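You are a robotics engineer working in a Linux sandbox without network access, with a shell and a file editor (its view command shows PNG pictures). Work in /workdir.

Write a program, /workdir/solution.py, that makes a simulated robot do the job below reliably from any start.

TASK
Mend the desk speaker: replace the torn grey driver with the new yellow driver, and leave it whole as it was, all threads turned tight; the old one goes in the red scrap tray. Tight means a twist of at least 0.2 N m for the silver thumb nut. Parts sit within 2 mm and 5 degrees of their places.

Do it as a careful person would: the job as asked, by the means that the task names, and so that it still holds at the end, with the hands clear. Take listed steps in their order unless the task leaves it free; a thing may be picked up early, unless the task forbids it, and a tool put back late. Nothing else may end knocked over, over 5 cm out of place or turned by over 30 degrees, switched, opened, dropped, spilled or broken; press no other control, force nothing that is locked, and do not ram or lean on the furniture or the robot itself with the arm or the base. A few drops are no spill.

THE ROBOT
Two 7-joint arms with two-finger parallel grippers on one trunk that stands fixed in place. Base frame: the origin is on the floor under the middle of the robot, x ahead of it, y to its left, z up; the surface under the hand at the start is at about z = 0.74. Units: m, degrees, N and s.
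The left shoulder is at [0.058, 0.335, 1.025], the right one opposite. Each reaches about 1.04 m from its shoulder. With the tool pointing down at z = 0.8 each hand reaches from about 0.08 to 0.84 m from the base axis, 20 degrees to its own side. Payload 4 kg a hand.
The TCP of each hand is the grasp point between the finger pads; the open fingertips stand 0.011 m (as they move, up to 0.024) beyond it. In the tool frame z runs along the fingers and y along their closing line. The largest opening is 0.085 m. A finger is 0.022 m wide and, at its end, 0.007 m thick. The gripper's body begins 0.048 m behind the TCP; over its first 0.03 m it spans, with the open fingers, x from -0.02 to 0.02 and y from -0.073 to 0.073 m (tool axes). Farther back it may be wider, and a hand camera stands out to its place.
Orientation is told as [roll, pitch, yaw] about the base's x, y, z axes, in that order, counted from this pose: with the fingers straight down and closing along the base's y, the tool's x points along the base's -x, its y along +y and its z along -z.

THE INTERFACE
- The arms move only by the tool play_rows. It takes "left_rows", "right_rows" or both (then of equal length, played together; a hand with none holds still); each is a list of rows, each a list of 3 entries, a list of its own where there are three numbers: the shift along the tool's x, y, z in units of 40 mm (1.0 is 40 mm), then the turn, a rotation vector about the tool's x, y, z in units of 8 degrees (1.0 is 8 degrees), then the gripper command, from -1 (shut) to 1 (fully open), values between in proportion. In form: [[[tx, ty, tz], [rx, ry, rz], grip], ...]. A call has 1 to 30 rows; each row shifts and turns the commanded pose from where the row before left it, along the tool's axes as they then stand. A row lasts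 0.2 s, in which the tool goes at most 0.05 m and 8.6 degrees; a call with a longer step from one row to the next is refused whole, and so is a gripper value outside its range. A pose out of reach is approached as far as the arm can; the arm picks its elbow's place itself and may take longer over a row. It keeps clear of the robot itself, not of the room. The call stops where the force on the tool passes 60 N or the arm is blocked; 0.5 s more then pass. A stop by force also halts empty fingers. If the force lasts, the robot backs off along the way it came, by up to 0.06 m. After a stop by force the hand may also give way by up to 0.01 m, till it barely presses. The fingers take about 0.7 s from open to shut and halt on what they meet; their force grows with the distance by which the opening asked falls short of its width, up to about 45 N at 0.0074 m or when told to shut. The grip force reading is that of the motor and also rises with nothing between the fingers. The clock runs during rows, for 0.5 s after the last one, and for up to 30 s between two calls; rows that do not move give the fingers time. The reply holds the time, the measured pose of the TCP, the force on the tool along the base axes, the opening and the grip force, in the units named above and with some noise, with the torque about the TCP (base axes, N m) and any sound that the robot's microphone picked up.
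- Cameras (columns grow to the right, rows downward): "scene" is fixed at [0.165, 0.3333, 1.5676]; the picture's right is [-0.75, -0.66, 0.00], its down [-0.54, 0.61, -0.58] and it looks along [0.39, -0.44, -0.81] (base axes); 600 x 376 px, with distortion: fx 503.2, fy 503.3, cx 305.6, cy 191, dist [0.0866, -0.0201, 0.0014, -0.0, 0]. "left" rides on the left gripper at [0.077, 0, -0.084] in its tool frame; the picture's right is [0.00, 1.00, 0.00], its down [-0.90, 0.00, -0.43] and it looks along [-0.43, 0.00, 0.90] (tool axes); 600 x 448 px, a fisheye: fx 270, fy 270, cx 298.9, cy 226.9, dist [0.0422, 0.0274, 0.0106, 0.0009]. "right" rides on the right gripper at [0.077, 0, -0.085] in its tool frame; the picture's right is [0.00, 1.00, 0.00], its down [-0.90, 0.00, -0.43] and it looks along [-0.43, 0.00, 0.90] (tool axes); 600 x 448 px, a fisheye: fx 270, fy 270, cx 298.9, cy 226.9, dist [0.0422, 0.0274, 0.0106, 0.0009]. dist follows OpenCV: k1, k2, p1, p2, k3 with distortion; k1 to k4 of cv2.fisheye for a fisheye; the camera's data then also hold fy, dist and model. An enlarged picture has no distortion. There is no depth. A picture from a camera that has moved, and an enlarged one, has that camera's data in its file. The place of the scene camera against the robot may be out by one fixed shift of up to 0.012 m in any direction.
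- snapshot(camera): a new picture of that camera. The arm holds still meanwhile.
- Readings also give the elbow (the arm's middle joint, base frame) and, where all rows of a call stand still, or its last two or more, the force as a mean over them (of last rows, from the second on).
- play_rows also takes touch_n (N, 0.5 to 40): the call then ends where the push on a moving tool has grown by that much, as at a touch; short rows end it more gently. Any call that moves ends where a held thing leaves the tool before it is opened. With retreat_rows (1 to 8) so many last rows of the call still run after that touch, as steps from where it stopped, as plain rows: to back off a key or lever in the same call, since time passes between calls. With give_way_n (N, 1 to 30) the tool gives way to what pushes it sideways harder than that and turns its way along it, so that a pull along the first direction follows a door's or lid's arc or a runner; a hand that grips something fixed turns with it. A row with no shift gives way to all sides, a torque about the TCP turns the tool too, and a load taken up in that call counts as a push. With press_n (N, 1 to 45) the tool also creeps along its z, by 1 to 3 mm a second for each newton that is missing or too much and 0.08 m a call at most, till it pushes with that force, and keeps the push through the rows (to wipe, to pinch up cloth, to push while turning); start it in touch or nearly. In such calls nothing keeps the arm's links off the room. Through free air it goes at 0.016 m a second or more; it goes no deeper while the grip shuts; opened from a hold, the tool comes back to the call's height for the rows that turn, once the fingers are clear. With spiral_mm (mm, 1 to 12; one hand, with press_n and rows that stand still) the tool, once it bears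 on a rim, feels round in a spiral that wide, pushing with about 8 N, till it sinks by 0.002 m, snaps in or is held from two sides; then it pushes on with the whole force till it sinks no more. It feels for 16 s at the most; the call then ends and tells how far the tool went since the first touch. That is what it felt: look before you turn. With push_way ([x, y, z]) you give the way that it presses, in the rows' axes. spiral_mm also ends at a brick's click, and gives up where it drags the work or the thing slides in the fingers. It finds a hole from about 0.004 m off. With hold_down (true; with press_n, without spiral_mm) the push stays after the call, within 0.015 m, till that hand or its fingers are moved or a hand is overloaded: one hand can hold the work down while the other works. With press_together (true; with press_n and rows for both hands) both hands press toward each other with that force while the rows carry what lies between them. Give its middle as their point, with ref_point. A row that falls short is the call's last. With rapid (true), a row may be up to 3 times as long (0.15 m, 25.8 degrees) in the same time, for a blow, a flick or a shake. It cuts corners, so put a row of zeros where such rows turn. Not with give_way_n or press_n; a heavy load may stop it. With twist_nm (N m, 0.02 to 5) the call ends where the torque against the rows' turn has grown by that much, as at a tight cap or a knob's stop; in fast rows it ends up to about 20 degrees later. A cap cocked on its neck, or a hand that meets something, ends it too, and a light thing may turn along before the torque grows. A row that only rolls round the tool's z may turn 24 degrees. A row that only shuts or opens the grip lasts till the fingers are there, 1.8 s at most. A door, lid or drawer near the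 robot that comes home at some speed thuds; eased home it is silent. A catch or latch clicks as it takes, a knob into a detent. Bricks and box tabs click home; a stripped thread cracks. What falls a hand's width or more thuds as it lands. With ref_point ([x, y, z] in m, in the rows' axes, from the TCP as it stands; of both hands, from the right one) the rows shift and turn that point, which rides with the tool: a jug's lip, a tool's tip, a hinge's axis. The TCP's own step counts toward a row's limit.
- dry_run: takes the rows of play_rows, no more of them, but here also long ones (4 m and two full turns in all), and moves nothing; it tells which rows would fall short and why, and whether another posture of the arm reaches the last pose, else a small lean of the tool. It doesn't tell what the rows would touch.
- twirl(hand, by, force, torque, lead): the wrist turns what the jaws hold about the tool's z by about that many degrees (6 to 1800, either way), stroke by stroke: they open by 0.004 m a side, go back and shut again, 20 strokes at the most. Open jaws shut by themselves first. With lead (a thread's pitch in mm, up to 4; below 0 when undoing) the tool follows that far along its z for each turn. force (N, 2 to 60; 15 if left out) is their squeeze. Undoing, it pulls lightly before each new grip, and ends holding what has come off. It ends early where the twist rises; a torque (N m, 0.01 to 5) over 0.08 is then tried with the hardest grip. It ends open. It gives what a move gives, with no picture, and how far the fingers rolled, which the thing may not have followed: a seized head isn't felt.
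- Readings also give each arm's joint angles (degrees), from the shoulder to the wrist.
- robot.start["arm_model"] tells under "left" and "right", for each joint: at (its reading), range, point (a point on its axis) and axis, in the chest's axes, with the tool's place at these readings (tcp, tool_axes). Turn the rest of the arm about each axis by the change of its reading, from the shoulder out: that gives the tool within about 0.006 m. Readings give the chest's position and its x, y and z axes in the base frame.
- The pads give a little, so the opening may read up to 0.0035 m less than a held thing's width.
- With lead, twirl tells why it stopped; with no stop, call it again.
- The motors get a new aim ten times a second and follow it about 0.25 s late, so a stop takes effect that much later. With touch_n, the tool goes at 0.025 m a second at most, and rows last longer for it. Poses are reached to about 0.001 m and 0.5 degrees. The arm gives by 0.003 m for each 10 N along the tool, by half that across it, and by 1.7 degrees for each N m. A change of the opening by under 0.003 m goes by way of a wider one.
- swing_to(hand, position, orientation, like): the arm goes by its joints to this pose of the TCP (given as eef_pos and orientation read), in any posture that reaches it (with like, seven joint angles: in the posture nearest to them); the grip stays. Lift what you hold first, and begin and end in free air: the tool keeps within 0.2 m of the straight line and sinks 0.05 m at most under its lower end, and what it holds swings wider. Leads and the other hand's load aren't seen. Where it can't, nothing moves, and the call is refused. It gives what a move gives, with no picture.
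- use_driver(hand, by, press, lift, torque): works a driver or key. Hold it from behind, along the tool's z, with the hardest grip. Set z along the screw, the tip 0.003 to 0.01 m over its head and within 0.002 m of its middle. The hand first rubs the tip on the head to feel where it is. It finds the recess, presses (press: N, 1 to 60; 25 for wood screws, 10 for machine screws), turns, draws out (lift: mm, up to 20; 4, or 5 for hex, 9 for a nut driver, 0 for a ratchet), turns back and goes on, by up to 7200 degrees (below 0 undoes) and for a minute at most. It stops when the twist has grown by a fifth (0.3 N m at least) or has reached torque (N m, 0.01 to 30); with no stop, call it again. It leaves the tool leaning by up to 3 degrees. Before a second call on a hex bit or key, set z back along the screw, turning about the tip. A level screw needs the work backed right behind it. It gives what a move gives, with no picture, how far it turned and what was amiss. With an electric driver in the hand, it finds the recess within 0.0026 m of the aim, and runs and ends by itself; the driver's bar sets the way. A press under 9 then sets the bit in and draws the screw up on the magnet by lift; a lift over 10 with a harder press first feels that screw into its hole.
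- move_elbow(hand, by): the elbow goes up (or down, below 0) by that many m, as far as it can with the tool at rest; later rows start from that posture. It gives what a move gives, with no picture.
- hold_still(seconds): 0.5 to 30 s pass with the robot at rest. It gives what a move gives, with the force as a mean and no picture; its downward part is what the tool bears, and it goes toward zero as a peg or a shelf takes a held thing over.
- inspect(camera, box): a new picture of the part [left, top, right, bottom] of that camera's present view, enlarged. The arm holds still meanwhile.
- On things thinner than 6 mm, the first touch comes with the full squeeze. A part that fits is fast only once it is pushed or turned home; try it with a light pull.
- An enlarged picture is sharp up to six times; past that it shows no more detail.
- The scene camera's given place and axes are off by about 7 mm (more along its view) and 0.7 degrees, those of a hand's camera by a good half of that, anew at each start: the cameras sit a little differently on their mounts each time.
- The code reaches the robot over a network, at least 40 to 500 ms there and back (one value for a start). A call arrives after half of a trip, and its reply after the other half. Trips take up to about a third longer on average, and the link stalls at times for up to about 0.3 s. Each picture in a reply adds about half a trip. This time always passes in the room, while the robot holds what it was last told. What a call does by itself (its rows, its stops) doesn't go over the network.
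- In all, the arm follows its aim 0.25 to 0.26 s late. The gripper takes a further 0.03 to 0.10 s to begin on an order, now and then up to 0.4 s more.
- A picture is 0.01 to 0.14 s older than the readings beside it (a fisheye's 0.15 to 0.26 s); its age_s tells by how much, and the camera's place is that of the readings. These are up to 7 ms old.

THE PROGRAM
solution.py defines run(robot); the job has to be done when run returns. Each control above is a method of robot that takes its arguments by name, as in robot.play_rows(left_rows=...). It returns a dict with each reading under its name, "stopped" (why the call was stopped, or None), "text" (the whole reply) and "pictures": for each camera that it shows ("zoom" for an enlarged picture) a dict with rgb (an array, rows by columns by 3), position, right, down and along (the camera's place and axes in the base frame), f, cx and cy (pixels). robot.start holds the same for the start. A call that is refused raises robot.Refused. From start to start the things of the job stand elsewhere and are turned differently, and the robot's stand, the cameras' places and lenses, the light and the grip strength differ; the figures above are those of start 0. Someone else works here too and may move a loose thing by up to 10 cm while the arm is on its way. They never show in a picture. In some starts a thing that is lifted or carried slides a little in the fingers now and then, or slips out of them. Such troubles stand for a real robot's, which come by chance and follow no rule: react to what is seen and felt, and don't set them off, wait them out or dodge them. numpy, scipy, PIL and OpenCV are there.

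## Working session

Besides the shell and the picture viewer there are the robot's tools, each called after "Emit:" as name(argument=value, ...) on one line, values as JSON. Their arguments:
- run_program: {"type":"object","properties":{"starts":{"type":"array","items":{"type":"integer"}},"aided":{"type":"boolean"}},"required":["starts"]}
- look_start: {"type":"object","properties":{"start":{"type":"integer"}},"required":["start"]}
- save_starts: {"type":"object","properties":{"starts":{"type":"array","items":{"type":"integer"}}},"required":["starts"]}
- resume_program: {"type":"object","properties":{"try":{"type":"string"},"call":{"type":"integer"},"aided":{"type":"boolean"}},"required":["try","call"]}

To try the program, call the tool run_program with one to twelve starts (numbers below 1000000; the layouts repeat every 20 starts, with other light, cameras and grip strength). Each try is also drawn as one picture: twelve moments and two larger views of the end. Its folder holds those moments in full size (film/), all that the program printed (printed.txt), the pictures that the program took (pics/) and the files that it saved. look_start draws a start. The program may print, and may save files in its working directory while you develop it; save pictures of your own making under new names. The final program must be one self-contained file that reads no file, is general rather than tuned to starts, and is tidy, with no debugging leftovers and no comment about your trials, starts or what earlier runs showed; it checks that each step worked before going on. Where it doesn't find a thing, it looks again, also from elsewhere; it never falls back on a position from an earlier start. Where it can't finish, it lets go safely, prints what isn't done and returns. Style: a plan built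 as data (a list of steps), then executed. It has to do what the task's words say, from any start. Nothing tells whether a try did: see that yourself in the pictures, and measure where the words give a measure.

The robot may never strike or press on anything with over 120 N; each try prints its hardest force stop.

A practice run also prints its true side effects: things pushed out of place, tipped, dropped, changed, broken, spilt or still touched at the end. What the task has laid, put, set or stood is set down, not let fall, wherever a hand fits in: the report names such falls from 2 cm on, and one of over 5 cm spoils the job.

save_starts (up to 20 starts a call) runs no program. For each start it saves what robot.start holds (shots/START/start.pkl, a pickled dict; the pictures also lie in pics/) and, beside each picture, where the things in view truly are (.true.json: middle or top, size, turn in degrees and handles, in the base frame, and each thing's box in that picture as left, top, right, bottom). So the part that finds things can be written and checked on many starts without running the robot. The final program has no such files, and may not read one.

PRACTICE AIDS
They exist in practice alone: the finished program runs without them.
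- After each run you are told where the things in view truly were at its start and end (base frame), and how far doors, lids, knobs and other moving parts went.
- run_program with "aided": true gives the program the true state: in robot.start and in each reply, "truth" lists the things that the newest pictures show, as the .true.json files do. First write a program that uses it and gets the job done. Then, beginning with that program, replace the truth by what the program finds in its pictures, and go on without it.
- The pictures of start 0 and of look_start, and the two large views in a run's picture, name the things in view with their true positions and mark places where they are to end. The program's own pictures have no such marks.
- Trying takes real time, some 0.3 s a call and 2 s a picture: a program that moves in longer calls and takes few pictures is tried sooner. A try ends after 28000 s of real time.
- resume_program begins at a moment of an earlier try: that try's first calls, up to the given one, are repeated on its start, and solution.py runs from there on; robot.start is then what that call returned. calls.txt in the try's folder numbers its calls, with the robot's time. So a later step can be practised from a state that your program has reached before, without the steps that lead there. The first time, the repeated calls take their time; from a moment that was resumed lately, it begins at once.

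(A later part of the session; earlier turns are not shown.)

Emit:
run_program(starts=[12,17,0,5], aided=true)

```text
start 12: the program ran to its end; ended at 1689 s after 715 calls; force stops 0; side effects: sp scrap was pushed out of place; sp washer1 is still touched; picture: runs/028_start12/film.png
truly, at the start (base frame, m): wooden speaker cabinet middle [0.392, -0.186, 0.796], turned -140.0 degrees; new yellow driver middle [0.449, -0.421, 0.758], turned -90.0 degrees; black clamp plate middle [0.41, -0.171, 0.82], turned -140.0 degrees; silver grille middle [0.41, -0.171, 0.826], turned -140.0 degrees; red rubber washer middle [0.446, -0.14, 0.835], turned -140.0 degrees; red rubber washer middle [0.374, -0.201, 0.835], turned -140.0 degrees; silver thumb nut middle [0.446, -0.14, 0.847], turned -140.0 degrees; silver thumb nut middle [0.374, -0.201, 0.847], turned -140.0 degrees; torn grey driver middle [0.41, -0.171, 0.8], turned -140.0 degrees; scrap top [0.51, 0.005, 0.744], turned -90.0 degrees; red scrap tray middle [0.51, 0.005, 0.755], turned -90.0 degrees; press plate middle [0.495, 0.215, 0.757], turned -90.0 degrees; red silicone pad middle [0.325, 0.205, 0.744], turned 0.0 degrees; desk speaker leaflet middle [0.683, -0.196, 0.873], turned -90.0 degrees; yellow buffer middle [0.342, 0.35, 0.746], turned -90.0 degrees; black thumb nut middle [0.282, 0.339, 0.747], turned -90.0 degrees
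truly, at the end (base frame, m): 
48 dropped new driver: the new driver has left the fingers
202 dropped new driver: the arm fell short
206 dropped new driver: the arm fell short
381 dropped new driver: the new driver can't be found
539 dropped new driver: stopped in row 6 (right hand): the arm was blocked (hand on something outside); the commanded pose is now the measured one
687 dropped new driver: the new driver can't be found
687 LAB new driver FAILED 658s [ 0.494 -0.241] ([0.393, -0.297, 0.758], 180)
829 dropped inner nut: the inner nut has left the fingers
916 dropped inner nut: the fingers met something over the inner nut
1066 dropped inner nut: the inner nut can't be found
1216 dropped inner nut: the inner nut can't be found
1358 dropped inner nut: the fingers met something over the inner nut
1375 dropped inner nut: the fingers met something over the inner nut
1375 LAB inner nut FAILED 561s [ 0.66  -0.211] ([0.443, -0.137, 0.847], 0)
1408 dropped inner washer: the inner washer has left the fingers
1460 dropped inner washer: the fingers met something over the inner washer
1587 dropped inner washer: the inner washer can't be found
1618 dropped inner washer: the fingers met something over the inner washer
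1654 dropped inner washer: the fingers met something over the inner washer
1689 dropped inner washer: the fingers haven't closed on the inner washer
1689 LAB inner washer FAILED 298s [ 0.211 -0.098] ([0.118, -0.023, 0.144], 180)

start 17: the program ran to its end; ended at 2057 s after 800 calls; force stops 0; side effects: sp washer1 on the floor; sp scrap was pushed out of place; sp leaflet is still touched; picture: runs/028_start17/film.png
truly, at the start (base frame, m): wooden speaker cabinet middle [0.493, -0.196, 0.796], turned -128.0 degrees; new yellow driver middle [0.52, -0.348, 0.758], turned -110.0 degrees; black clamp plate middle [0.508, -0.177, 0.82], turned -128.0 degrees; silver grille middle [0.508, -0.177, 0.826], turned -128.0 degrees; red rubber washer middle [0.537, -0.141, 0.835], turned -128.0 degrees; red rubber washer middle [0.478, -0.214, 0.835], turned -128.0 degrees; silver thumb nut middle [0.537, -0.141, 0.847], turned -128.0 degrees; silver thumb nut middle [0.478, -0.214, 0.847], turned -128.0 degrees; torn grey driver middle [0.508, -0.177, 0.8], turned -128.0 degrees; scrap top [0.517, 0.079, 0.744], turned -58.0 degrees; desk speaker leaflet middle [0.732, 0.004, 0.873], turned -90.0 degrees; red scrap tray middle [0.517, 0.079, 0.755], turned -58.0 degrees; press plate middle [0.545, 0.365, 0.757], turned -90.0 degrees
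truly, at the end (base frame, m): wooden speaker cabinet middle [0.492, -0.194, 0.796], turned -127.0 degrees; new yellow driver middle [0.355, -0.269, 0.758], turned 77.0 degrees; black clamp plate middle [0.507, -0.175, 0.82], turned -126.0 degrees; silver grille middle [0.507, -0.175, 0.827], turned -126.0 degrees; red rubber washer middle [0.535, -0.137, 0.835], turned -127.0 degrees; red rubber washer middle [0.347, 0.232, 0.004], turned 31.0 degrees; silver thumb nut middle [0.535, -0.137, 0.847], turned -127.0 degrees; silver thumb nut middle [0.45, -0.111, 0.753], turned 40.0 degrees; torn grey driver middle [0.507, -0.175, 0.8], turned -127.0 degrees; scrap top [0.536, 0.028, 0.744], turned -114.0 degrees; desk speaker leaflet middle [0.745, 0.002, 0.873], turned -89.0 degrees; red scrap tray middle [0.536, 0.028, 0.755], turned -114.0 degrees; press plate middle [0.545, 0.365, 0.757], turned -90.0 degrees; black thumb nut middle [0.332, 0.489, 0.747], turned -90.0 degrees; red silicone pad middle [0.375, 0.355, 0.744], turned 0.0 degrees; yellow buffer middle [0.392, 0.5, 0.746], turned -90.0 degrees
49 dropped new driver: the new driver has left the fingers
237 dropped new driver: the new driver can't be found
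422 dropped new driver: the new driver can't be found
608 dropped new driver: the new driver can't be found
793 dropped new driver: the new driver can't be found
978 dropped new driver: the new driver can't be found
978 LAB new driver FAILED 948s [ 0.374 -0.196] ([0.355, -0.269, 0.758], 180)
1128 dropped inner nut: the inner nut has left the fingers
1234 dropped inner nut: the fingers haven't closed on the inner nut
1433 dropped inner nut: the inner nut can't be found
1597 dropped inner nut: the inner nut can't be found
1764 dropped inner nut: the inner nut can't be found
1821 dropped inner nut: the fingers met something over the inner nut
1821 LAB inner nut FAILED 712s [0.484 0.029] ([0.45, -0.111, 0.753], 90)
1856 dropped inner washer: the inner washer has left the fingers
1936 dropped inner washer: the fingers haven't closed on the inner washer
1964 dropped inner washer: the fingers met something over the inner washer
1992 dropped inner washer: the fingers met something over the inner washer
2018 dropped inner washer: the fingers met something over the inner washer
2057 dropped inner washer: the fingers met something over the inner washer
2057 LAB inner washer FAILED 218s [0.645 0.047] ([0.535, -0.137, 0.835], 0)

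start 0: the program ran to its end; ended at 1852 s after 781 calls; force stops 0; side effects: none; picture: runs/028_start0/film.png
truly, at the start (base frame, m): wooden speaker cabinet middle [0.513, -0.054, 0.796], turned -93.0 degrees; new yellow driver middle [0.542, -0.27, 0.758], turned -107.0 degrees; black clamp plate middle [0.514, -0.03, 0.82], turned -93.0 degrees; silver grille middle [0.514, -0.03, 0.826], turned -93.0 degrees; red rubber washer middle [0.516, 0.017, 0.835], turned -93.0 degrees; red rubber washer middle [0.511, -0.077, 0.835], turned -93.0 degrees; silver thumb nut middle [0.516, 0.017, 0.847], turned -93.0 degrees; silver thumb nut middle [0.511, -0.077, 0.847], turned -93.0 degrees; torn grey driver middle [0.514, -0.03, 0.8], turned -93.0 degrees; scrap top [0.61, 0.205, 0.744], turned -90.0 degrees; red scrap tray middle [0.61, 0.205, 0.755], turned -90.0 degrees; desk speaker leaflet middle [0.716, -0.103, 0.873], turned -89.0 degrees; red silicone pad middle [0.425, 0.405, 0.744], turned 0.0 degrees; press plate middle [0.595, 0.415, 0.757], turned -90.0 degrees; yellow buffer middle [0.442, 0.55, 0.746], turned -90.0 degrees; black thumb nut middle [0.382, 0.539, 0.747], turned -90.0 degrees
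truly, at the end (base frame, m): wooden speaker cabinet middle [0.513, -0.053, 0.796], turned -93.0 degrees; new yellow driver middle [0.55, -0.301, 0.758], turned -160.0 degrees; black clamp plate middle [0.514, -0.03, 0.82], turned -93.0 degrees; silver grille middle [0.514, -0.029, 0.827], turned -93.0 degrees; red rubber washer middle [0.516, 0.018, 0.835], turned -94.0 degrees; red rubber washer middle [0.497, -0.343, 0.749], turned 121.0 degrees; silver thumb nut middle [0.516, 0.018, 0.847], turned -93.0 degrees; silver thumb nut middle [0.436, 0.257, 0.747], turned 23.0 degrees; torn grey driver middle [0.514, -0.03, 0.8], turned -93.0 degrees; scrap top [0.61, 0.205, 0.744], turned -90.0 degrees; red scrap tray middle [0.61, 0.205, 0.755], turned -90.0 degrees; press plate middle [0.595, 0.415, 0.757], turned -90.0 degrees; red silicone pad middle [0.425, 0.405, 0.744], turned 0.0 degrees; black thumb nut middle [0.382, 0.539, 0.747], turned -90.0 degrees; yellow buffer middle [0.442, 0.55, 0.746], turned -90.0 degrees; black thumb nut middle [0.382, 0.601, 0.747], turned -90.0 degrees
35 dropped new driver: the new driver has left the fingers
214 dropped new driver: the new driver can't be found
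395 dropped new driver: the new driver can't be found
580 dropped new driver: the new driver can't be found
759 dropped new driver: the new driver can't be found
822 dropped new driver: the arm fell short
822 LAB new driver FAILED 804s [ 0.471 -0.234] ([0.551, -0.302, 0.758], 180)
966 dropped inner nut: the inner nut has left the fingers
1020 LAB inner nut ok 70s [ 0.37  -0.154] ([0.37, -0.154, 0.747], 0)
1040 dropped inner nut: the inner nut has left the fingers
1179 dropped inner nut: the fingers met something over the inner nut
1315 dropped inner nut: the arm fell short
1322 dropped inner nut: the arm fell short
1347 dropped inner nut: the fingers met something over the inner nut
1494 dropped inner nut: the inner nut can't be found
1494 LAB inner nut FAILED 473s [0.516 0.04 ] ([0.516, 0.018, 0.847], 0)
1528 dropped inner washer: the inner washer has left the fingers
1577 dropped inner washer: the fingers met something over the inner washer
1671 dropped inner washer: the fingers met something over the inner washer
1696 dropped inner washer: the fingers met something over the inner washer
1718 dropped inner washer: the fingers met something over the inner washer
1852 dropped inner washer: the inner washer can't be found
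1852 LAB inner washer FAILED 340s [ 0.722 -0.218] ([0.497, -0.343, 0.749], 90)

start 5: the program ran to its end; ended at 1195 s after 507 calls; force stops 1, the hardest at 68 N; side effects: none; picture: runs/028_start5/film.png
truly, at the start (base frame, m): wooden speaker cabinet middle [0.386, -0.219, 0.796], turned -65.0 degrees; new yellow driver middle [0.512, -0.338, 0.758], turned -90.0 degrees; black clamp plate middle [0.375, -0.197, 0.82], turned -65.0 degrees; silver grille middle [0.375, -0.197, 0.826], turned -65.0 degrees; red rubber washer middle [0.355, -0.155, 0.835], turned -65.0 degrees; red rubber washer middle [0.396, -0.24, 0.835], turned -65.0 degrees; silver thumb nut middle [0.355, -0.155, 0.847], turned -65.0 degrees; silver thumb nut middle [0.396, -0.24, 0.847], turned -65.0 degrees; torn grey driver middle [0.375, -0.197, 0.8], turned -65.0 degrees; scrap top [0.428, 0.063, 0.744], turned 55.0 degrees; desk speaker leaflet middle [0.668, -0.147, 0.873], turned -88.0 degrees; red scrap tray middle [0.428, 0.063, 0.755], turned 55.0 degrees
truly, at the end (base frame, m): wooden speaker cabinet middle [0.386, -0.219, 0.796], turned -60.0 degrees; new yellow driver middle [0.537, 0.074, 0.758], turned 46.0 degrees; black clamp plate middle [0.375, -0.198, 0.82], turned -60.0 degrees; silver grille middle [0.375, -0.198, 0.827], turned -60.0 degrees; red rubber washer middle [0.351, -0.158, 0.835], turned -61.0 degrees; red rubber washer middle [0.466, -0.226, 0.744], turned -63.0 degrees; silver thumb nut middle [0.351, -0.157, 0.847], turned -60.0 degrees; silver thumb nut middle [0.473, -0.029, 0.747], turned -53.0 degrees; torn grey driver middle [0.374, -0.198, 0.8], turned -60.0 degrees; scrap top [0.425, 0.065, 0.744],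 turned 58.0 degrees; red silicone pad middle [0.325, 0.355, 0.744], turned 0.0 degrees; black thumb nut middle [0.282, 0.489, 0.747], turned -90.0 degrees; yellow buffer middle [0.342, 0.5, 0.746], turned -90.0 degrees; desk speaker leaflet middle [0.704, -0.071, 0.873], turned -90.0 degrees; black thumb nut middle [0.282, 0.551, 0.747], turned -90.0 degrees; yellow buffer middle [0.342, 0.555, 0.746], turned -90.0 degrees
40 dropped new driver: the new driver has left the fingers
105 dropped new driver: the arm fell short
111 dropped new driver: the arm fell short
288 dropped new driver: the new driver can't be found
323 dropped new driver: the arm fell short
326 dropped new driver: the arm fell short
326 LAB new driver FAILED 304s [ 0.502 -0.048] ([0.537, 0.074, 0.758], 180)
466 dropped inner nut: the inner nut has left the fingers
614 dropped inner nut: the inner nut can't be found
739 dropped inner nut: the fingers met something over the inner nut
864 dropped inner nut: the inner nut can't be found
1003 dropped inner nut: the inner nut can't be found
1145 dropped inner nut: the fingers haven't closed on the inner nut
1145 LAB inner nut FAILED 696s [ 0.216 -0.078] ([0.351, -0.158, 0.847], 0)
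1178 dropped inner washer: the inner washer has left the fingers
1184 LAB inner washer ok 22s [ 0.466 -0.226] ([0.466, -0.226, 0.744], 0)
1189 dropped inner washer: stopped in row 11 (right hand): the force on the tool passed its limit at 68 N (the readings are from after the stop); the commanded pose is now the measured one
1195 LAB inner washer ok 10s [ 0.466 -0.226] ([0.466, -0.226, 0.744], 0)
```

```bash
cd /workdir; ls; cat build.sh; wc -l src/*; cat src/a_core.py src/b_hand.py
```

```text
__pycache__
bak
build.sh
dev
pics
runs
shots
solution.py
src
start0
#!/bin/sh
# usage: build.sh [extra files]; with no files the plain program is built
cd /workdir && cat src/[a-e]_*.py "$@" > solution.py && python3 -m py_compile solution.py && wc -l solution.py
  205 src/a_core.py
  108 src/b_hand.py
  149 src/c_find.py
  117 src/d_bench.py
  699 src/e_job.py
 1278 total
"""Mend the desk speaker: take it apart, swap the driver and screw it together again."""
from copy import copy
from dataclasses import dataclass

import cv2
import numpy as np
from scipy import ndimage
from scipy.spatial.transform import Rotation

TABLE = 0.74
SHOULDER = np.array([0.058, -0.335])
TOOL_DOWN = np.diag([-1.0, 1.0, -1.0])
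LENS = np.array([0.077, 0.0, -0.0855])  # the hand camera's place in the tool's axes


class Trouble(Exception):
    """A step hasn't worked out."""


# ---------------------------------------------------------------- geometry
# A pose is x, y, z of the middle of a thing's underside, then its roll, pitch and yaw.

def turned(yaw, pitch=0.0, roll=0.0):
    return Rotation.from_euler("xyz", [roll, pitch, yaw], degrees=True).as_matrix()


def heading(degrees):
    return np.array([np.cos(np.radians(degrees)), np.sin(np.radians(degrees))])


def nearest(angle, to, period=360.0):
    """The angle, shifted by whole periods to lie closest to another."""
    return to + (angle - to + period / 2) % period - period / 2


def bearing(xy):
    """Direction of a place as seen from the right shoulder."""
    return np.degrees(np.arctan2(xy[1] - SHOULDER[1], xy[0] - SHOULDER[0]))


def apart(a, b):
    return np.hypot(a[0] - b[0], a[1] - b[1])


def placed(points, pose):
    """Points of a thing in the base frame."""
    return points @ turned(pose[5], pose[4], pose[3]).T + pose[:3]


def covers(pose, size, places):
    """Which places lie within the ground plan of a box."""
    local = abs((places[..., :2] - pose[:2]) @ turned(pose[5])[:2, :2])
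    return (local[..., 0] < size[0] / 2) & (local[..., 1] < size[1] / 2)


def fingertip(gap):
    """How far the fingertips stand beyond the TCP at an opening."""
    return np.interp(gap, [0, 0.024, 0.04, 0.058, 0.07, 0.085], [0.024, 0.0238, 0.0224, 0.0194, 0.0162, 0.0109])


# ---------------------------------------------------------------- outlines

def circle(radius, top, bottom=None, centre=(0, 0), hole=False, count=48):
    """Outline points as rows of x, y, normal x, normal y, top height, bottom height."""
    normal = heading(np.arange(count) * 360 / count).T
    heights = np.tile([top, top if bottom is None else bottom], (count, 1))
    return np.hstack([normal * radius + centre, -normal if hole else normal, heights])


def oblong(length, width, corner, top, bottom, count=24):
    rows = []
    for sign in (1, -1):
        for t in np.linspace(-1, 1, count):
            rows.append([sign * length / 2, t * (width / 2 - corner), sign, 0, top, bottom])
            rows.append([t * (length / 2 - corner), sign * width / 2, 0, sign, top, bottom])
    return np.array(rows)


# ---------------------------------------------------------------- pictures

class View:
    """A picture of the hand camera, with the hand as it then stood.

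    A mount is how the camera is off its nominal place: a shift and three turns in its own axes.
    """

    def __init__(self, picture, tcp, tool, gap):
        self.data, self.tcp, self.tool, self.gap = picture, tcp, tool, gap
        self.rgb = cv2.GaussianBlur(picture["rgb"].astype(np.float32), (0, 0), 0.8)
        self.hidden = np.zeros(self.rgb.shape[:2], np.uint8)
        self.position = tcp + tool @ LENS
        self.axes = Rotation.from_matrix(np.column_stack([picture[k] for k in ("right", "down", "along")])).as_matrix()

    def eye(self, mount):
        return self.position + self.axes @ mount[:3]

    def project(self, points, mount):
        d = self.data
        local = (points - self.eye(mount)) @ (self.axes @ turned(mount[5], mount[4], mount[3]))
        if d.get("model") == "fisheye":
            radius = np.maximum(np.hypot(local[..., 0], local[..., 1]), 1e-9)
            angle = np.arctan2(radius, local[..., 2])
            scale = angle * np.polyval([*d["dist"][::-1], 1], angle ** 2) / radius
        else:
            scale = 1 / np.maximum(local[..., 2], 1e-3)
        return local[..., :2] * scale[..., None] * [d["f"], d.get("fy", d["f"])] + [d["cx"], d["cy"]]

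    def without(self, boxes, mount):
        """This view, leaving out what lies behind some boxes, each given as a pose and a size."""
        view, steps = copy(self), np.linspace(-0.5, 0.5, 5)
        view.hidden = self.hidden.copy()
        for pose, size in boxes:
            box = np.stack(np.meshgrid(steps, steps, [0, 1]), -1).reshape(-1, 3) * size
            pixels = np.clip(self.project(placed(box, pose), mount), -3000, 3000)
            cv2.fillConvexPoly(view.hidden, cv2.convexHull(pixels.astype(np.int32)), 1)
        return view

    def shows(self, points, mount):
        """Which points lie in the picture and are neither hidden nor behind the hand."""
        pixels = self.project(points, mount)
        inside = np.clip(pixels, 4, np.array(self.rgb.shape[1::-1]) - 5)
        seen = (inside == pixels).all(-1) & (self.hidden[inside[..., 1].astype(int), inside[..., 0].astype(int)] == 0)
        if self.data.get("model") == "fisheye":
            seen &= np.linalg.norm(pixels - [self.data["cx"], self.data["cy"]], axis=-1) < 0.95 * self.data["f"]
        eye = (self.eye(mount) - self.tcp) @ self.tool
        ray = (points - self.tcp) @ self.tool - eye
        for face in (0.013, 0.0, -0.013):
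            share = (face - eye[0]) / np.minimum(ray[..., 0], -1e-9)
            side = abs(eye[1] + share * ray[..., 1]) - self.gap / 2
            back = fingertip(self.gap) - eye[2] - share * ray[..., 2]
            finger = (back > -0.002) & (side > -0.002) & (side < 0.011 + np.maximum(0.25 * back, 1.6 * back - 0.03))
            seen &= ~((share < 1) & (finger | (back > fingertip(self.gap) + 0.042)))
        return seen

    def sample(self, pixels):
        pixels = pixels.astype(np.float32)
        return cv2.remap(self.rgb, pixels[..., 0], pixels[..., 1], cv2.INTER_LINEAR, borderMode=cv2.BORDER_REPLICATE)


def trace(view, outline, pose, mount):
    """The points of a silhouette that are in view, their pixels, the directions across it and the pixels per metre."""
    normal = np.column_stack([outline[:, 2:4], np.zeros(len(outline))])
    points = outline[:, [0, 1, 4]]
    eye = (view.eye(mount) - pose[:3]) @ turned(pose[5], pose[4], pose[3])
    points[:, 2] = np.where(((eye - points) * normal).sum(1) > 0, outline[:, 5], outline[:, 4])
    keep = ~np.isnan(points[:, 2])
    points, normal = points[keep], normal[keep]
    keep = view.shows(placed(points, pose), mount)
    points, normal = points[keep], normal[keep]
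    if len(points) < 4:
        return None
    pixels = view.project(placed(points, pose), mount)
    tangent = view.project(placed(points + 1e-4 * np.cross([0, 0, 1], normal), pose), mount) - pixels
    length = np.linalg.norm(tangent, axis=1, keepdims=True) + 1e-9
    return points, pixels, tangent[:, ::-1] * [1, -1] / length, np.median(length) / 1e-4


def find_edges(view, outline, pose, mount, reach):
    """For each outline point in view, the strongest colour step across the silhouette within reach."""
    traced = trace(view, outline, pose, mount)
    if not traced:
        return None
    points, pixels, across, scale = traced
    half = int(np.ceil(2 * reach * scale)) + 3
    steps = np.arange(-half, half + 1) * 0.5
    profile = view.sample(pixels[:, None] + steps[None, :, None] * across[:, None])
    contrast = np.linalg.norm(profile[:, 4:] - profile[:, :-4], axis=2)
    steps = steps[2:-2]
    best = np.clip((contrast * (1 - 0.3 * (steps / steps[-1]) ** 2)).argmax(1), 1, len(steps) - 2)
    before, peak, after = (contrast[np.arange(len(best)), best + k] for k in (-1, 0, 1))
    shift = steps[best] + 0.25 * np.clip((before - after) / np.minimum(before - 2 * peak + after, -1e-6), -2, 2)
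    sharp = (peak > 5) & (peak > 0.98 * np.maximum(before, after))
    return points, pixels + shift[:, None] * across, across, sharp, scale


def fit(views, outline, pose, spread, mount, mount_spread=(0,) * 6, reaches=(0.004, 0.002, 0.001)):
    """Lay an outline on the edges in the views.

    The spreads say how far each number of the pose and of the camera's mount may be off.
    Gives the pose, the mount and the share of the outline that lies on an edge.
    """
    prior = np.array([*pose, *mount], float)
    sigma = np.array([*spread, *mount_spread], float)
    state, free, share = prior.copy(), np.flatnonzero(sigma), 0.0
    for reach in reaches:
        found = [(view, find_edges(view, outline, state[:6], state[6:], reach)) for view in views]
        found = [(view, *edges) for view, edges in found if edges]
        if not found:
            return prior[:6], prior[6:], 0.0

        def misfit(s):
            return np.concatenate([((view.project(placed(points, s[:6]), s[6:]) - pixels) * across).sum(1)
                                   for view, points, pixels, across, _, _ in found])

        sharp = np.concatenate([edges[4] for edges in found])
        width = max(0.35 * reach * np.mean([edges[5] for edges in found]), 0.6)
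        miss = misfit(state)
        slope = np.column_stack([(misfit(state + np.eye(12)[k] * sigma[k] * 1e-3) - miss) * 1e3 for k in free])
        offset, step = (state - prior)[free] / sigma[free], np.zeros(len(free))
        for softness in (2, 1.5, 1, 1, 1, 1):
            weight = sharp / (1 + ((miss + slope @ step) / (width * softness)) ** 2) / (2 * width) ** 2
            step = -np.linalg.solve(slope.T * weight @ slope + np.eye(len(free)), slope.T * weight @ miss + offset)
        state[free] += step * sigma[free]
        share = np.mean(sharp & (abs(misfit(state)) < 1.2))
    return state[:6], state[6:], share


# ---------------------------------------------------------------- the hand

def attitude(xy, yaw, lean, tilt):
    """The tool's axes at a yaw, leaning away from the shoulder, and tilted about the fingers' closing line."""
    return turned(bearing(xy), -lean) @ turned(yaw - bearing(xy), tilt) @ TOOL_DOWN


def lean_for(xy, z):
    """The lean that brings a far place within reach."""
    beyond = apart(xy, SHOULDER) - np.sqrt(0.72 ** 2 - (z - 0.705) ** 2)
    return np.degrees(np.arcsin(np.clip(beyond / 0.32, 0, 0.6)))


class Hand:
    """Turns poses into rows, and keeps track of where the arm was last told to be."""

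    def __init__(self, robot, side, reply):
        self.robot, self.side, self.reply = robot, side, reply
        self.aim, self.axes, self.opening = self.position, self.tool, self.gap
        self.yaw, self.lean, self.tilt = self.measured_yaw(), 0.0, 0.0

    def read(self, name):
        return self.reply[f"{self.side}_{name}"]

    @property
    def position(self):
        return np.array(self.read("eef_pos"))

    @property
    def tool(self):
        return turned(*self.read("orientation")[::-1]) @ TOOL_DOWN

    @property
    def gap(self):
        return self.read("finger_gap")

    def measured_yaw(self):
        """The yaw with its whole turns, which the last wrist joint tells."""
        expected = bearing(self.position) - 170 + 1.15 * self.read("joint angles")[6]
        return nearest(self.read("orientation")[2], expected)

    def row(self, aim, axes):
        shift = self.axes.T @ (aim - self.aim) / 0.04
        turn = Rotation.from_matrix(self.axes.T @ axes).as_rotvec(degrees=True) / 8
        self.aim, self.axes = aim, axes
        return [shift.tolist(), turn.tolist(), float(np.clip(self.opening / 0.0425 - 1, -1, 1))]

    def wait(self, count=1, opening=None):
        """Rows that stand still; the first one may work the fingers."""
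        if opening is not None:
            self.opening = opening
        return [[[0, 0, 0], [0, 0, 0], self.row(self.aim, self.axes)[2]]] * count

    def line(self, xy=None, z=None, yaw=None, lean=None, tilt=None, step=0.045):
        """Rows along a straight line; what is left out stays as it is."""
        start = np.array([*self.aim, self.yaw, self.lean, self.tilt])
        wanted = [*(self.aim[:2] if xy is None else xy[:2]), z, yaw, lean, tilt]
        end = np.array([old if new is None else new for old, new in zip(start, wanted)])
        askew = Rotation.from_matrix(self.axes @ attitude(start, *start[3:]).T).as_rotvec()
        turn = np.linalg.norm((end - start)[3:]) + np.degrees(np.linalg.norm(askew)) + max(start[4], end[4]) / 2
        count = int(np.ceil(max(np.linalg.norm(end[:3] - start[:3]) / step, turn / 8, 1)))
        self.yaw, self.lean, self.tilt = end[3:]
        return [self.row(point[:3], Rotation.from_rotvec(askew * left).as_matrix() @ attitude(point, *point[3:]))
                for point, left in zip(np.linspace(start, end, count + 1)[1:], np.linspace(1, 0, count + 1)[1:])]

    def roll(self, yaw, rise=0.0, step=23.5):
        """Rows that only turn the tool about its own axis and follow a thread along it."""
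        count = int(np.ceil(max(abs(yaw - self.yaw) / step, 1)))
        spin = Rotation.from_euler("z", (self.yaw - yaw) / count, degrees=True).as_matrix()
        self.yaw = yaw
        return [self.row(self.aim - self.axes[:, 2] * rise / count, self.axes @ spin) for _ in range(count)]

    def play(self, rows, trust=0.3, **options):
        """Play the rows. Gives the reason why they didn't run to their end, or None."""
        for first in range(0, len(rows), 30):
            self.reply = self.robot.play_rows(**{f"{self.side}_rows": rows[first:first + 30]}, **options)
            if self.reply["stopped"]:
                break
        stop = self.reply["stopped"]
        askew = Rotation.from_matrix(self.tool @ self.axes.T).magnitude() > np.radians(5)
        if not stop and (askew or np.linalg.norm(self.position - self.aim) > 0.012):
            stop = "the arm fell short"
        self.follow(1.0 if stop else trust)
        return stop

    def move(self, rows, **options):
        """Play rows that have to run to their end."""
        stop = self.play(rows, **options)
        if stop:
            raise Trouble(stop)

    def follow(self, trust):
        """Draw the tracked aim toward the measured pose."""
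        error = Rotation.from_matrix(self.tool @ self.axes.T).as_rotvec()
        self.aim = self.aim + trust * (self.position - self.aim)
        self.axes = Rotation.from_rotvec(trust * error).as_matrix() @ self.axes
        if trust == 1.0:
            self.yaw = self.measured_yaw()

    def view(self, box=None):
        """A picture from the hand: the whole fisheye, or an enlarged part of it."""
        if box is None:
            picture = self.robot.snapshot(camera=self.side)["pictures"][self.side]
        else:
            picture = self.robot.inspect(camera=self.side, box=list(box))["pictures"]["zoom"]
        return View(picture, self.position, self.tool, self.gap)
```

```bash
cd /workdir; cat src/c_find.py
```

```text
# ---------------------------------------------------------------- finding things

@dataclass(frozen=True, eq=False)
class Kind:
    """What a thing looks like from above, and how the fingers take it."""
    name: str
    size: tuple          # length, width, height
    symmetry: int        # degrees after which it looks the same; 0 if it is round
    outline: np.ndarray  # its edges
    marks: tuple         # colours, each with the points where it shows
    grip: float = 0.0    # height of the fingertips over its underside
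    profile: tuple = ()  # radius and height of each corner of a round part
    lies: tuple = ()     # pitches at which it can lie toppled, each with the height of the band where it is then taken


def ring(radius, centre=(0, 0)):
    return circle(radius, 0, centre=centre, count=12)[:, :2]


def frame(length, width):
    return oblong(length, width, 0.012, 0, 0, count=6)[:, :2]


def stud_holes(radius, top, bottom):
    return np.vstack([circle(radius, top, bottom, (x, 0), True, 16) for x in (-0.047, 0.047)])


TWEETER = (0.071, 0.012)
UPSIDE_DOWN = -180
DRIVER_SHAPE = (((0.017, 0), (0.017, 0.012), (0.016, 0.013), (0.024, 0.028), (0.028, 0.028), (0.028, 0.036), (0.0205, 0.036)),
                ((-68.6, 0.032), (UPSIDE_DOWN, 0.006)))
CABINET = Kind("cabinet", (0.2, 0.11, 0.07), 360,
               np.vstack([oblong(0.2004, 0.1104, 0.01, 0.0695, 0.061), circle(0.017, 0.07, centre=TWEETER)]),
               (("pale", frame(0.186, 0.096)), ("not pale", frame(0.214, 0.124)),
                ("dark", ring(0.01, TWEETER)), ("pale", ring(0.024, TWEETER))))
TRAY = Kind("scrap tray", (0.12, 0.12, 0.03), 90, oblong(0.12, 0.12, 0.015, 0.03, 0),
            (("red", frame(0.104, 0.104)), ("not red", frame(0.14, 0.14))))
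NEW_DRIVER = Kind("new driver", (0.056, 0.056, 0.036), 0, circle(0.0192, 0.033),
                  (("yellow", ring(0.015)), ("not yellow", ring(0.023)), ("dark", ring(0.025)), ("some mat", ring(0.055))),
                  0.0308, *DRIVER_SHAPE)
OLD_DRIVER = Kind("old driver", (0.056, 0.056, 0.036), 0, np.vstack([circle(0.0195, 0.033), circle(0.028, 0.036, np.nan)]),
                  (("grey", ring(0.015)), ("dark", ring(0.025)), ("not dark", ring(0.04))), 0.0308, *DRIVER_SHAPE)
PLATE = Kind("clamp plate", (0.122, 0.06, 0.004), 180,
             np.vstack([oblong(0.1224, 0.0604, 0.015, 0.004, 0, 12), circle(0.024, 0.004, 0, hole=True),
                        stud_holes(0.0036, 0.004, 0)]),
             (("dark", frame(0.112, 0.052)), ("not dark", frame(0.135, 0.073)), ("not dark", ring(0.017))), -0.0003)
GRILLE = Kind("grille", (0.122, 0.057, 0.009), 180,
              np.vstack([oblong(0.1224, 0.0573, 0.015, 0.009, 0.009, 12), circle(0.0243, 0.009, count=24),
                         stud_holes(0.0035, 0.009, 0.009)]),
              (("grey", frame(0.112, 0.05)), ("not grey", frame(0.136, 0.072)), ("some pale", frame(0.1, 0.05))), 0.002)
WASHER = Kind("washer", (0.02, 0.02, 0.009), 0, circle(0.01, 0.009),
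              (("red", ring(0.007)), ("not red", ring(0.014)), ("not red", ring(0.02))), 0.0015,
              ((0.0035, 0), (0.01, 0), (0.01, 0.009), (0.0035, 0.009)), ((-90, 0.0045),))
NUT = Kind("thumb nut", (0.026, 0.026, 0.014), 0, np.vstack([circle(0.013, 0.014), circle(0.0033, 0.014, count=16)]),
           (("grey", ring(0.006)), ("grey", ring(0.0105)), ("not grey", ring(0.017)), ("mat", ring(0.03))), 0.002,
           ((0.0038, 0), (0.007, 0), (0.007, 0.0035), (0.013, 0.0035), (0.013, 0.014), (0.0033, 0.014)),
           ((-90, 0.00875), (UPSIDE_DOWN, 0.00875)))


def chart(view, mount, points):
    """The colours that a view shows at these points, and which of them it shows at all."""
    def tints(rgb):
        log = np.log(rgb + 3)
        return log[..., 0] - log[..., 1], log[..., 2] - log[..., 1], rgb[..., 0]

    red, blue, light = tints(view.rgb[::4, ::4])
    blueish = (blue - red > 0.3) & (blue > 0.1)
    mat_blue, mat_light = (np.median((blue - red)[blueish]), np.median(light[blueish])) if blueish.any() else (0.55, 65)
    red, blue, light = tints(view.sample(view.project(points, mount)))
    mat = blue - red > 0.45 * mat_blue
    grey = ~mat & (abs(red) < 0.3) & (blue > -0.4)
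    pale = grey & (light > min(1.7 * mat_light, 170))
    return {"seen": view.shows(points, mount), "mat": mat, "bare": blue - red > 0.62 * mat_blue,
            "wood": abs(red - blue + mat_blue - 1.12) < 0.22, "grey": grey, "pale": pale, "dark": grey & ~pale,
            "red": red > 0.65, "yellow": (blue < -0.75) & (red < 0.65)}


def search(view, mount, kind, around, reach, floor=TABLE):
    """Poses near a place at which a view shows the marks of a kind of thing, the best first, with their scores."""
    cell = np.clip(kind.size[0] / 40, 0.001, 0.003)
    margin = int(max(np.linalg.norm(points, axis=1).max() for _, points in kind.marks) / cell) + 1
    half = int(reach / cell)
    steps = np.arange(-half - margin, half + margin + 1) * cell
    grid = np.dstack(np.broadcast_arrays(around[0] + steps[:, None], around[1] + steps, floor + kind.size[2]))
    colours = chart(view, mount, grid)
    layers = [np.where(colours["seen"], 2 * (colours[name.split()[-1]] ^ name.startswith("not")), 1).astype(np.uint8)
              for name, _ in kind.marks]
    yaws, side = np.arange(0, kind.symmetry or 1, 5), 2 * half + 1
    scores = np.ones((len(yaws), side, side), np.float32)
    for score, yaw in zip(scores, yaws):
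        for layer, (name, points) in zip(layers, kind.marks):
            corners = np.round(points @ turned(yaw)[:2, :2].T / cell).astype(int) + margin
            hits = sum(layer[i:i + side, j:j + side] for i, j in corners) * np.float32(0.5 / len(points))
            score *= np.minimum(3 * hits, 1) if name.startswith("some") else hits
    best, found = cv2.GaussianBlur(scores.max(0), (0, 0), 1), []
    while best.max() > 0.3 and len(found) < 4:
        i, j = np.unravel_index(best.argmax(), best.shape)
        pose = [*grid[i + margin, j + margin, :2], floor, 0, 0, yaws[scores[:, i, j].argmax()]]
        found.append((np.array(pose, float), scores[:, i, j].max()))
        cv2.circle(best, (int(j), int(i)), int(0.8 * kind.size[1] / cell), 0, -1)
    return found


_FOUND = []


def section(kind, pitch):
    """Radii and heights of a round part's corners, counted from the band where it is taken; and how high that lies."""
    radii, heights = (np.array(kind.profile or [(kind.size[1] / 2, 0)]) - (0, dict(kind.lies).get(pitch, 0))).T
    cos, sin = heading(pitch)
    return radii, heights, max(radii * abs(sin) - heights * cos)


def rims(kind, pose, eye):
    """A part's outline as seen from a place: of a round one, the circles at its corners where it doesn't hide them."""
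    if not kind.profile:
        return kind.outline
    radii, heights, _ = section(kind, pose[4])
    outline = np.vstack([circle(r, z, count=int(r / kind.size[1] * 96)) for r, z in zip(radii, heights)])
    points = outline[:, None, [0, 1, 4]]
    sight = points + ((eye - pose[:3]) @ turned(pose[5], pose[4]) - points) * np.geomspace(0.002, 0.3, 40)[:, None]
    hidden = np.hypot(sight[..., 0], sight[..., 1]) < np.interp(sight[..., 2], heights, radii, 0, 0)
    return outline[~hidden.any(1)]


def recognise(view, mount, kind, places):
    """The pose of a part that lies in any way on one of these places, and the share of its outline that is seen.

    The pose of a toppled part is that of the band where it is taken.
    """
    slope = cv2.Sobel(view.rgb, -1, 1, 0) + 1j * cv2.Sobel(view.rgb, -1, 0, 1)
    grain = (slope ** 2).sum(2)
    grain = ndimage.gaussian_filter(grain / (abs(grain) + 150), 1.5)
    eye, middle, found = view.eye(mount), places.mean(0), []
    for pitch in (0, *dict(kind.lies)):
        lifted, tried = places + (0, 0, section(kind, pitch)[2]), []
        for yaw in np.arange(0, 360, 8) if pitch % 180 else np.arange(0, kind.symmetry or 1, 2):
            pose = np.array([*(middle + lifted[0] - places[0]), 0, pitch, yaw])
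            points, _, across, _ = trace(view, rims(kind, pose, eye), pose, mount)
            pixels = view.project(placed(points, pose) - pose[:3] + lifted[:, None], mount)
            column, row = np.clip(pixels + 0.5, 0, len(grain) - 1).astype(int).T
            scores = ((across @ [1, -1j]) ** 2 @ grain[row, column]).real / len(points)
            tried.append((scores.max(), *lifted[scores.argmax()], 0, pitch, yaw))
        pose = np.array(max(tried)[1:])
        outline = rims(kind, pose, eye)
        pose, _, share = fit([view], outline, pose, (0.002, 0.002, 0, 0, 0, 4 * (len(tried) > 1)), mount, reaches=(0.0015, 0.001))
        found.append((len(outline) * (share - 0.5), pose, share, max(tried)[0]))
    _FOUND[:] = found
    return max(found, key=lambda match: match[0])[1:3]
```

```bash
cd /workdir; cat src/d_bench.py
```

```text
# ---------------------------------------------------------------- room on the bench

FREE_YAWS = (-335, -190)  # counted from the bearing; they keep the wrist off its stops and the elbow inboard
SLACK = 0.013             # the open fingers stand this much wider than the thing they take


def hand_discs(width, tilt):
    """Discs that bound the open hand and its line of sight: height over the fingertips, x and y in the tool's axes, radius."""
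    half = (width + SLACK) / 2
    side = [(0.002, 0, half, 0.012), (0.03, 0, half + 0.018, 0.016), (0.055, 0, 0.055, 0.022)]
    middle = [(0.03, 0.02, 0, 0.012), (0.06, 0.04, 0, 0.015), (0.085, 0.08, 0, 0.03), (0.085, 0, 0, 0.05),
              (0.17, 0, 0, 0.075), (0.33, 0, 0, 0.075)]
    cos, sin = heading(tilt)
    return [(h * cos + x * sin - (r - 0.011) * abs(sin), x * cos - h * sin, y, r)
            for h, x, y, r in side + [(h, x, -y, r) for h, x, y, r in side] + middle]


def in_reach(places, yaws, tilt):
    """Whether the wrist is neither too near to the shoulder nor too far from it, by yaw and place."""
    wrist = np.linalg.norm(places - SHOULDER + 0.31 * heading(tilt)[1] * heading(yaws).T[:, None], axis=-1)
    return (wrist > 0.28) & (wrist < 0.68)


class Bench:
    """A map of the table top, made from the pictures."""
    CELL = 0.005

    def __init__(self):
        xs, ys = np.arange(0.05, 1.0, self.CELL), np.arange(-0.9, 0.55, self.CELL)
        self.points = np.dstack(np.broadcast_arrays(xs[:, None], ys, TABLE))
        self.mat, self.bare, self.ever_bare = np.zeros((3, len(xs), len(ys)), bool)

    def update(self, view, mount):
        """Note where a view shows the bare mat, or the bare wood beside it."""
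        colours = chart(view, mount, self.points)
        seen = colours["seen"] & (np.linalg.norm(self.points - view.position, axis=-1) < 0.62)
        mat = ndimage.binary_opening(colours["bare"], np.ones((3, 3)))
        self.mat |= mat & seen
        bare = ndimage.binary_closing(mat | (colours["wood"] & (self.past_mat() > -0.015)), np.ones((1, 4)))
        self.bare[seen] = bare[seen]
        self.ever_bare |= bare & seen

    def past_mat(self):
        """How far each column of the map lies to the right of the mat."""
        return (np.argmax(self.mat.sum(0) > 20) - np.arange(self.mat.shape[1])) * self.CELL

    def strays(self, view, mount, boxes):
        """Places on open ground where a view shows something other than these boxes."""
        ground = (self.heights(boxes) < 0.02) & (ndimage.distance_transform_edt(~self.ever_bare) * self.CELL < 0.05)
        points = ndimage.zoom(self.points, (2, 2, 1), order=1)
        colours = chart(view.without([(pose, np.add(size, 0.008)) for pose, size in boxes], mount), mount, points)
        odd = colours["seen"] & ndimage.zoom(ground, 2, order=0) & ~colours["bare"] & ~colours["wood"]
        labels, count = ndimage.label(ndimage.binary_closing(ndimage.binary_opening(odd, np.ones((2, 2))), iterations=2))
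        return [points[labels == label].mean(0) for label in range(1, count + 1)]

    def heights(self, boxes):
        """How tall things stand, given the known ones as poses and sizes.

        What has never shown as bare is taken to be tall, and to lean back as a standing leaflet does.
        The wall is a little way past the mat.
        """
        known, ground = 1.0 * (self.past_mat() > 0.16), self.ever_bare.copy()
        for pose, size in boxes:
            known = np.maximum(known, size[2] * covers(pose, size, self.points))
            ground |= covers(pose, np.add(size, 0.03), self.points)
        rows = np.arange(len(ground))[:, None]
        last = np.maximum.accumulate(np.where(ground, rows, -1), axis=0)
        slope = np.where(last < 0, 0, np.minimum(2.75 * self.CELL * (rows - last), 0.27))
        return np.maximum(known, ndimage.grey_opening(slope, (1, 4)))

    def clearance(self, heights, discs, tip, places, yaws):
        """The least distance of the discs from anything as tall as they are, by yaw and place."""
        rooms = {rise: ndimage.distance_transform_edt(heights <= max(tip + rise, 0)) * self.CELL for rise, *_ in discs}
        least = np.inf
        for rise, x, y, radius in discs:
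            centres = places + (y * heading(yaws + 90) - x * heading(yaws)).T[:, None]
            cells = np.round((centres - self.points[0, 0, :2]) / self.CELL).astype(int)
            cells = np.clip(cells, 0, np.array(heights.shape) - 1)
            least = np.minimum(least, rooms[rise][cells[..., 0], cells[..., 1]] - radius)
        return least

    def best_yaw(self, boxes, kind, pose, yaws, wish, tilt=0):
        """Of these yaws, the one that leaves the hand room at a thing and lies closest to a wish; and that room."""
        heights, place = self.heights([*boxes, (pose, (*kind.size[:2], 0))]), pose[None, :2]
        room = self.clearance(heights, hand_discs(kind.size[1], tilt), pose[2] + kind.grip - TABLE, place, yaws)
        room = np.where(in_reach(place, yaws, tilt) | (tilt == 0), room, -1)[:, 0]
        best = np.argmax(np.minimum(room, 0.02) - 2e-5 * abs(yaws - wish))
        return yaws[best], room[best]

    def plots(self, boxes, kinds, near, wish, tilt, span):
        """A place of bare mat for each of these kinds of thing, as a pose with the hand's yaw; None if there is none.

        The hand has this tilt there, and a yaw within the span, counted from the bearing.
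        """
        heights = np.maximum(self.heights(boxes), np.where(self.ever_bare, 0.02, 0.001) * ~self.bare)
        places = self.points[::2, ::2, :2][(self.bare & self.mat)[::2, ::2]]
        yaws = np.arange(-390.0, -60.0, 10)
        relative = yaws[:, None] - bearing(places.T)
        allowed = in_reach(places, yaws, tilt) & in_reach(places, yaws, 0) & (places[:, 1] < 0.17)
        cost = np.linalg.norm(places - near[:2], axis=1) + 3e-4 * abs(yaws - wish)[:, None]
        cost[~allowed | (relative < span[0]) | (relative > span[1])] = np.inf
        found = []
        for kind in kinds:
            length, width, _ = kind.size
            body = [(-kind.grip, x * (length - width) / 2, 0, width / 2 + 0.004) for x in (-1, 0, 1)]
            room = self.clearance(heights, hand_discs(width, tilt) + body, kind.grip, places, yaws)
            on_mat = self.clearance(1.0 * ~self.mat, body, kind.grip, places, yaws)
            total = np.where(room > 0.003, cost - 12 * np.minimum(room, 0.024) - 5 * np.minimum(on_mat, 0.01), np.inf)
            if not np.isfinite(total).any():
                found.append(None)
                continue
            turn, place = np.unravel_index(total.argmin(), total.shape)
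            found.append(np.array([*places[place], TABLE, 0, 0, yaws[turn]]))
            heights = np.maximum(heights, 0.02 * covers(found[-1], (length + 0.01, width + 2 * SLACK), self.points))
        return found
```

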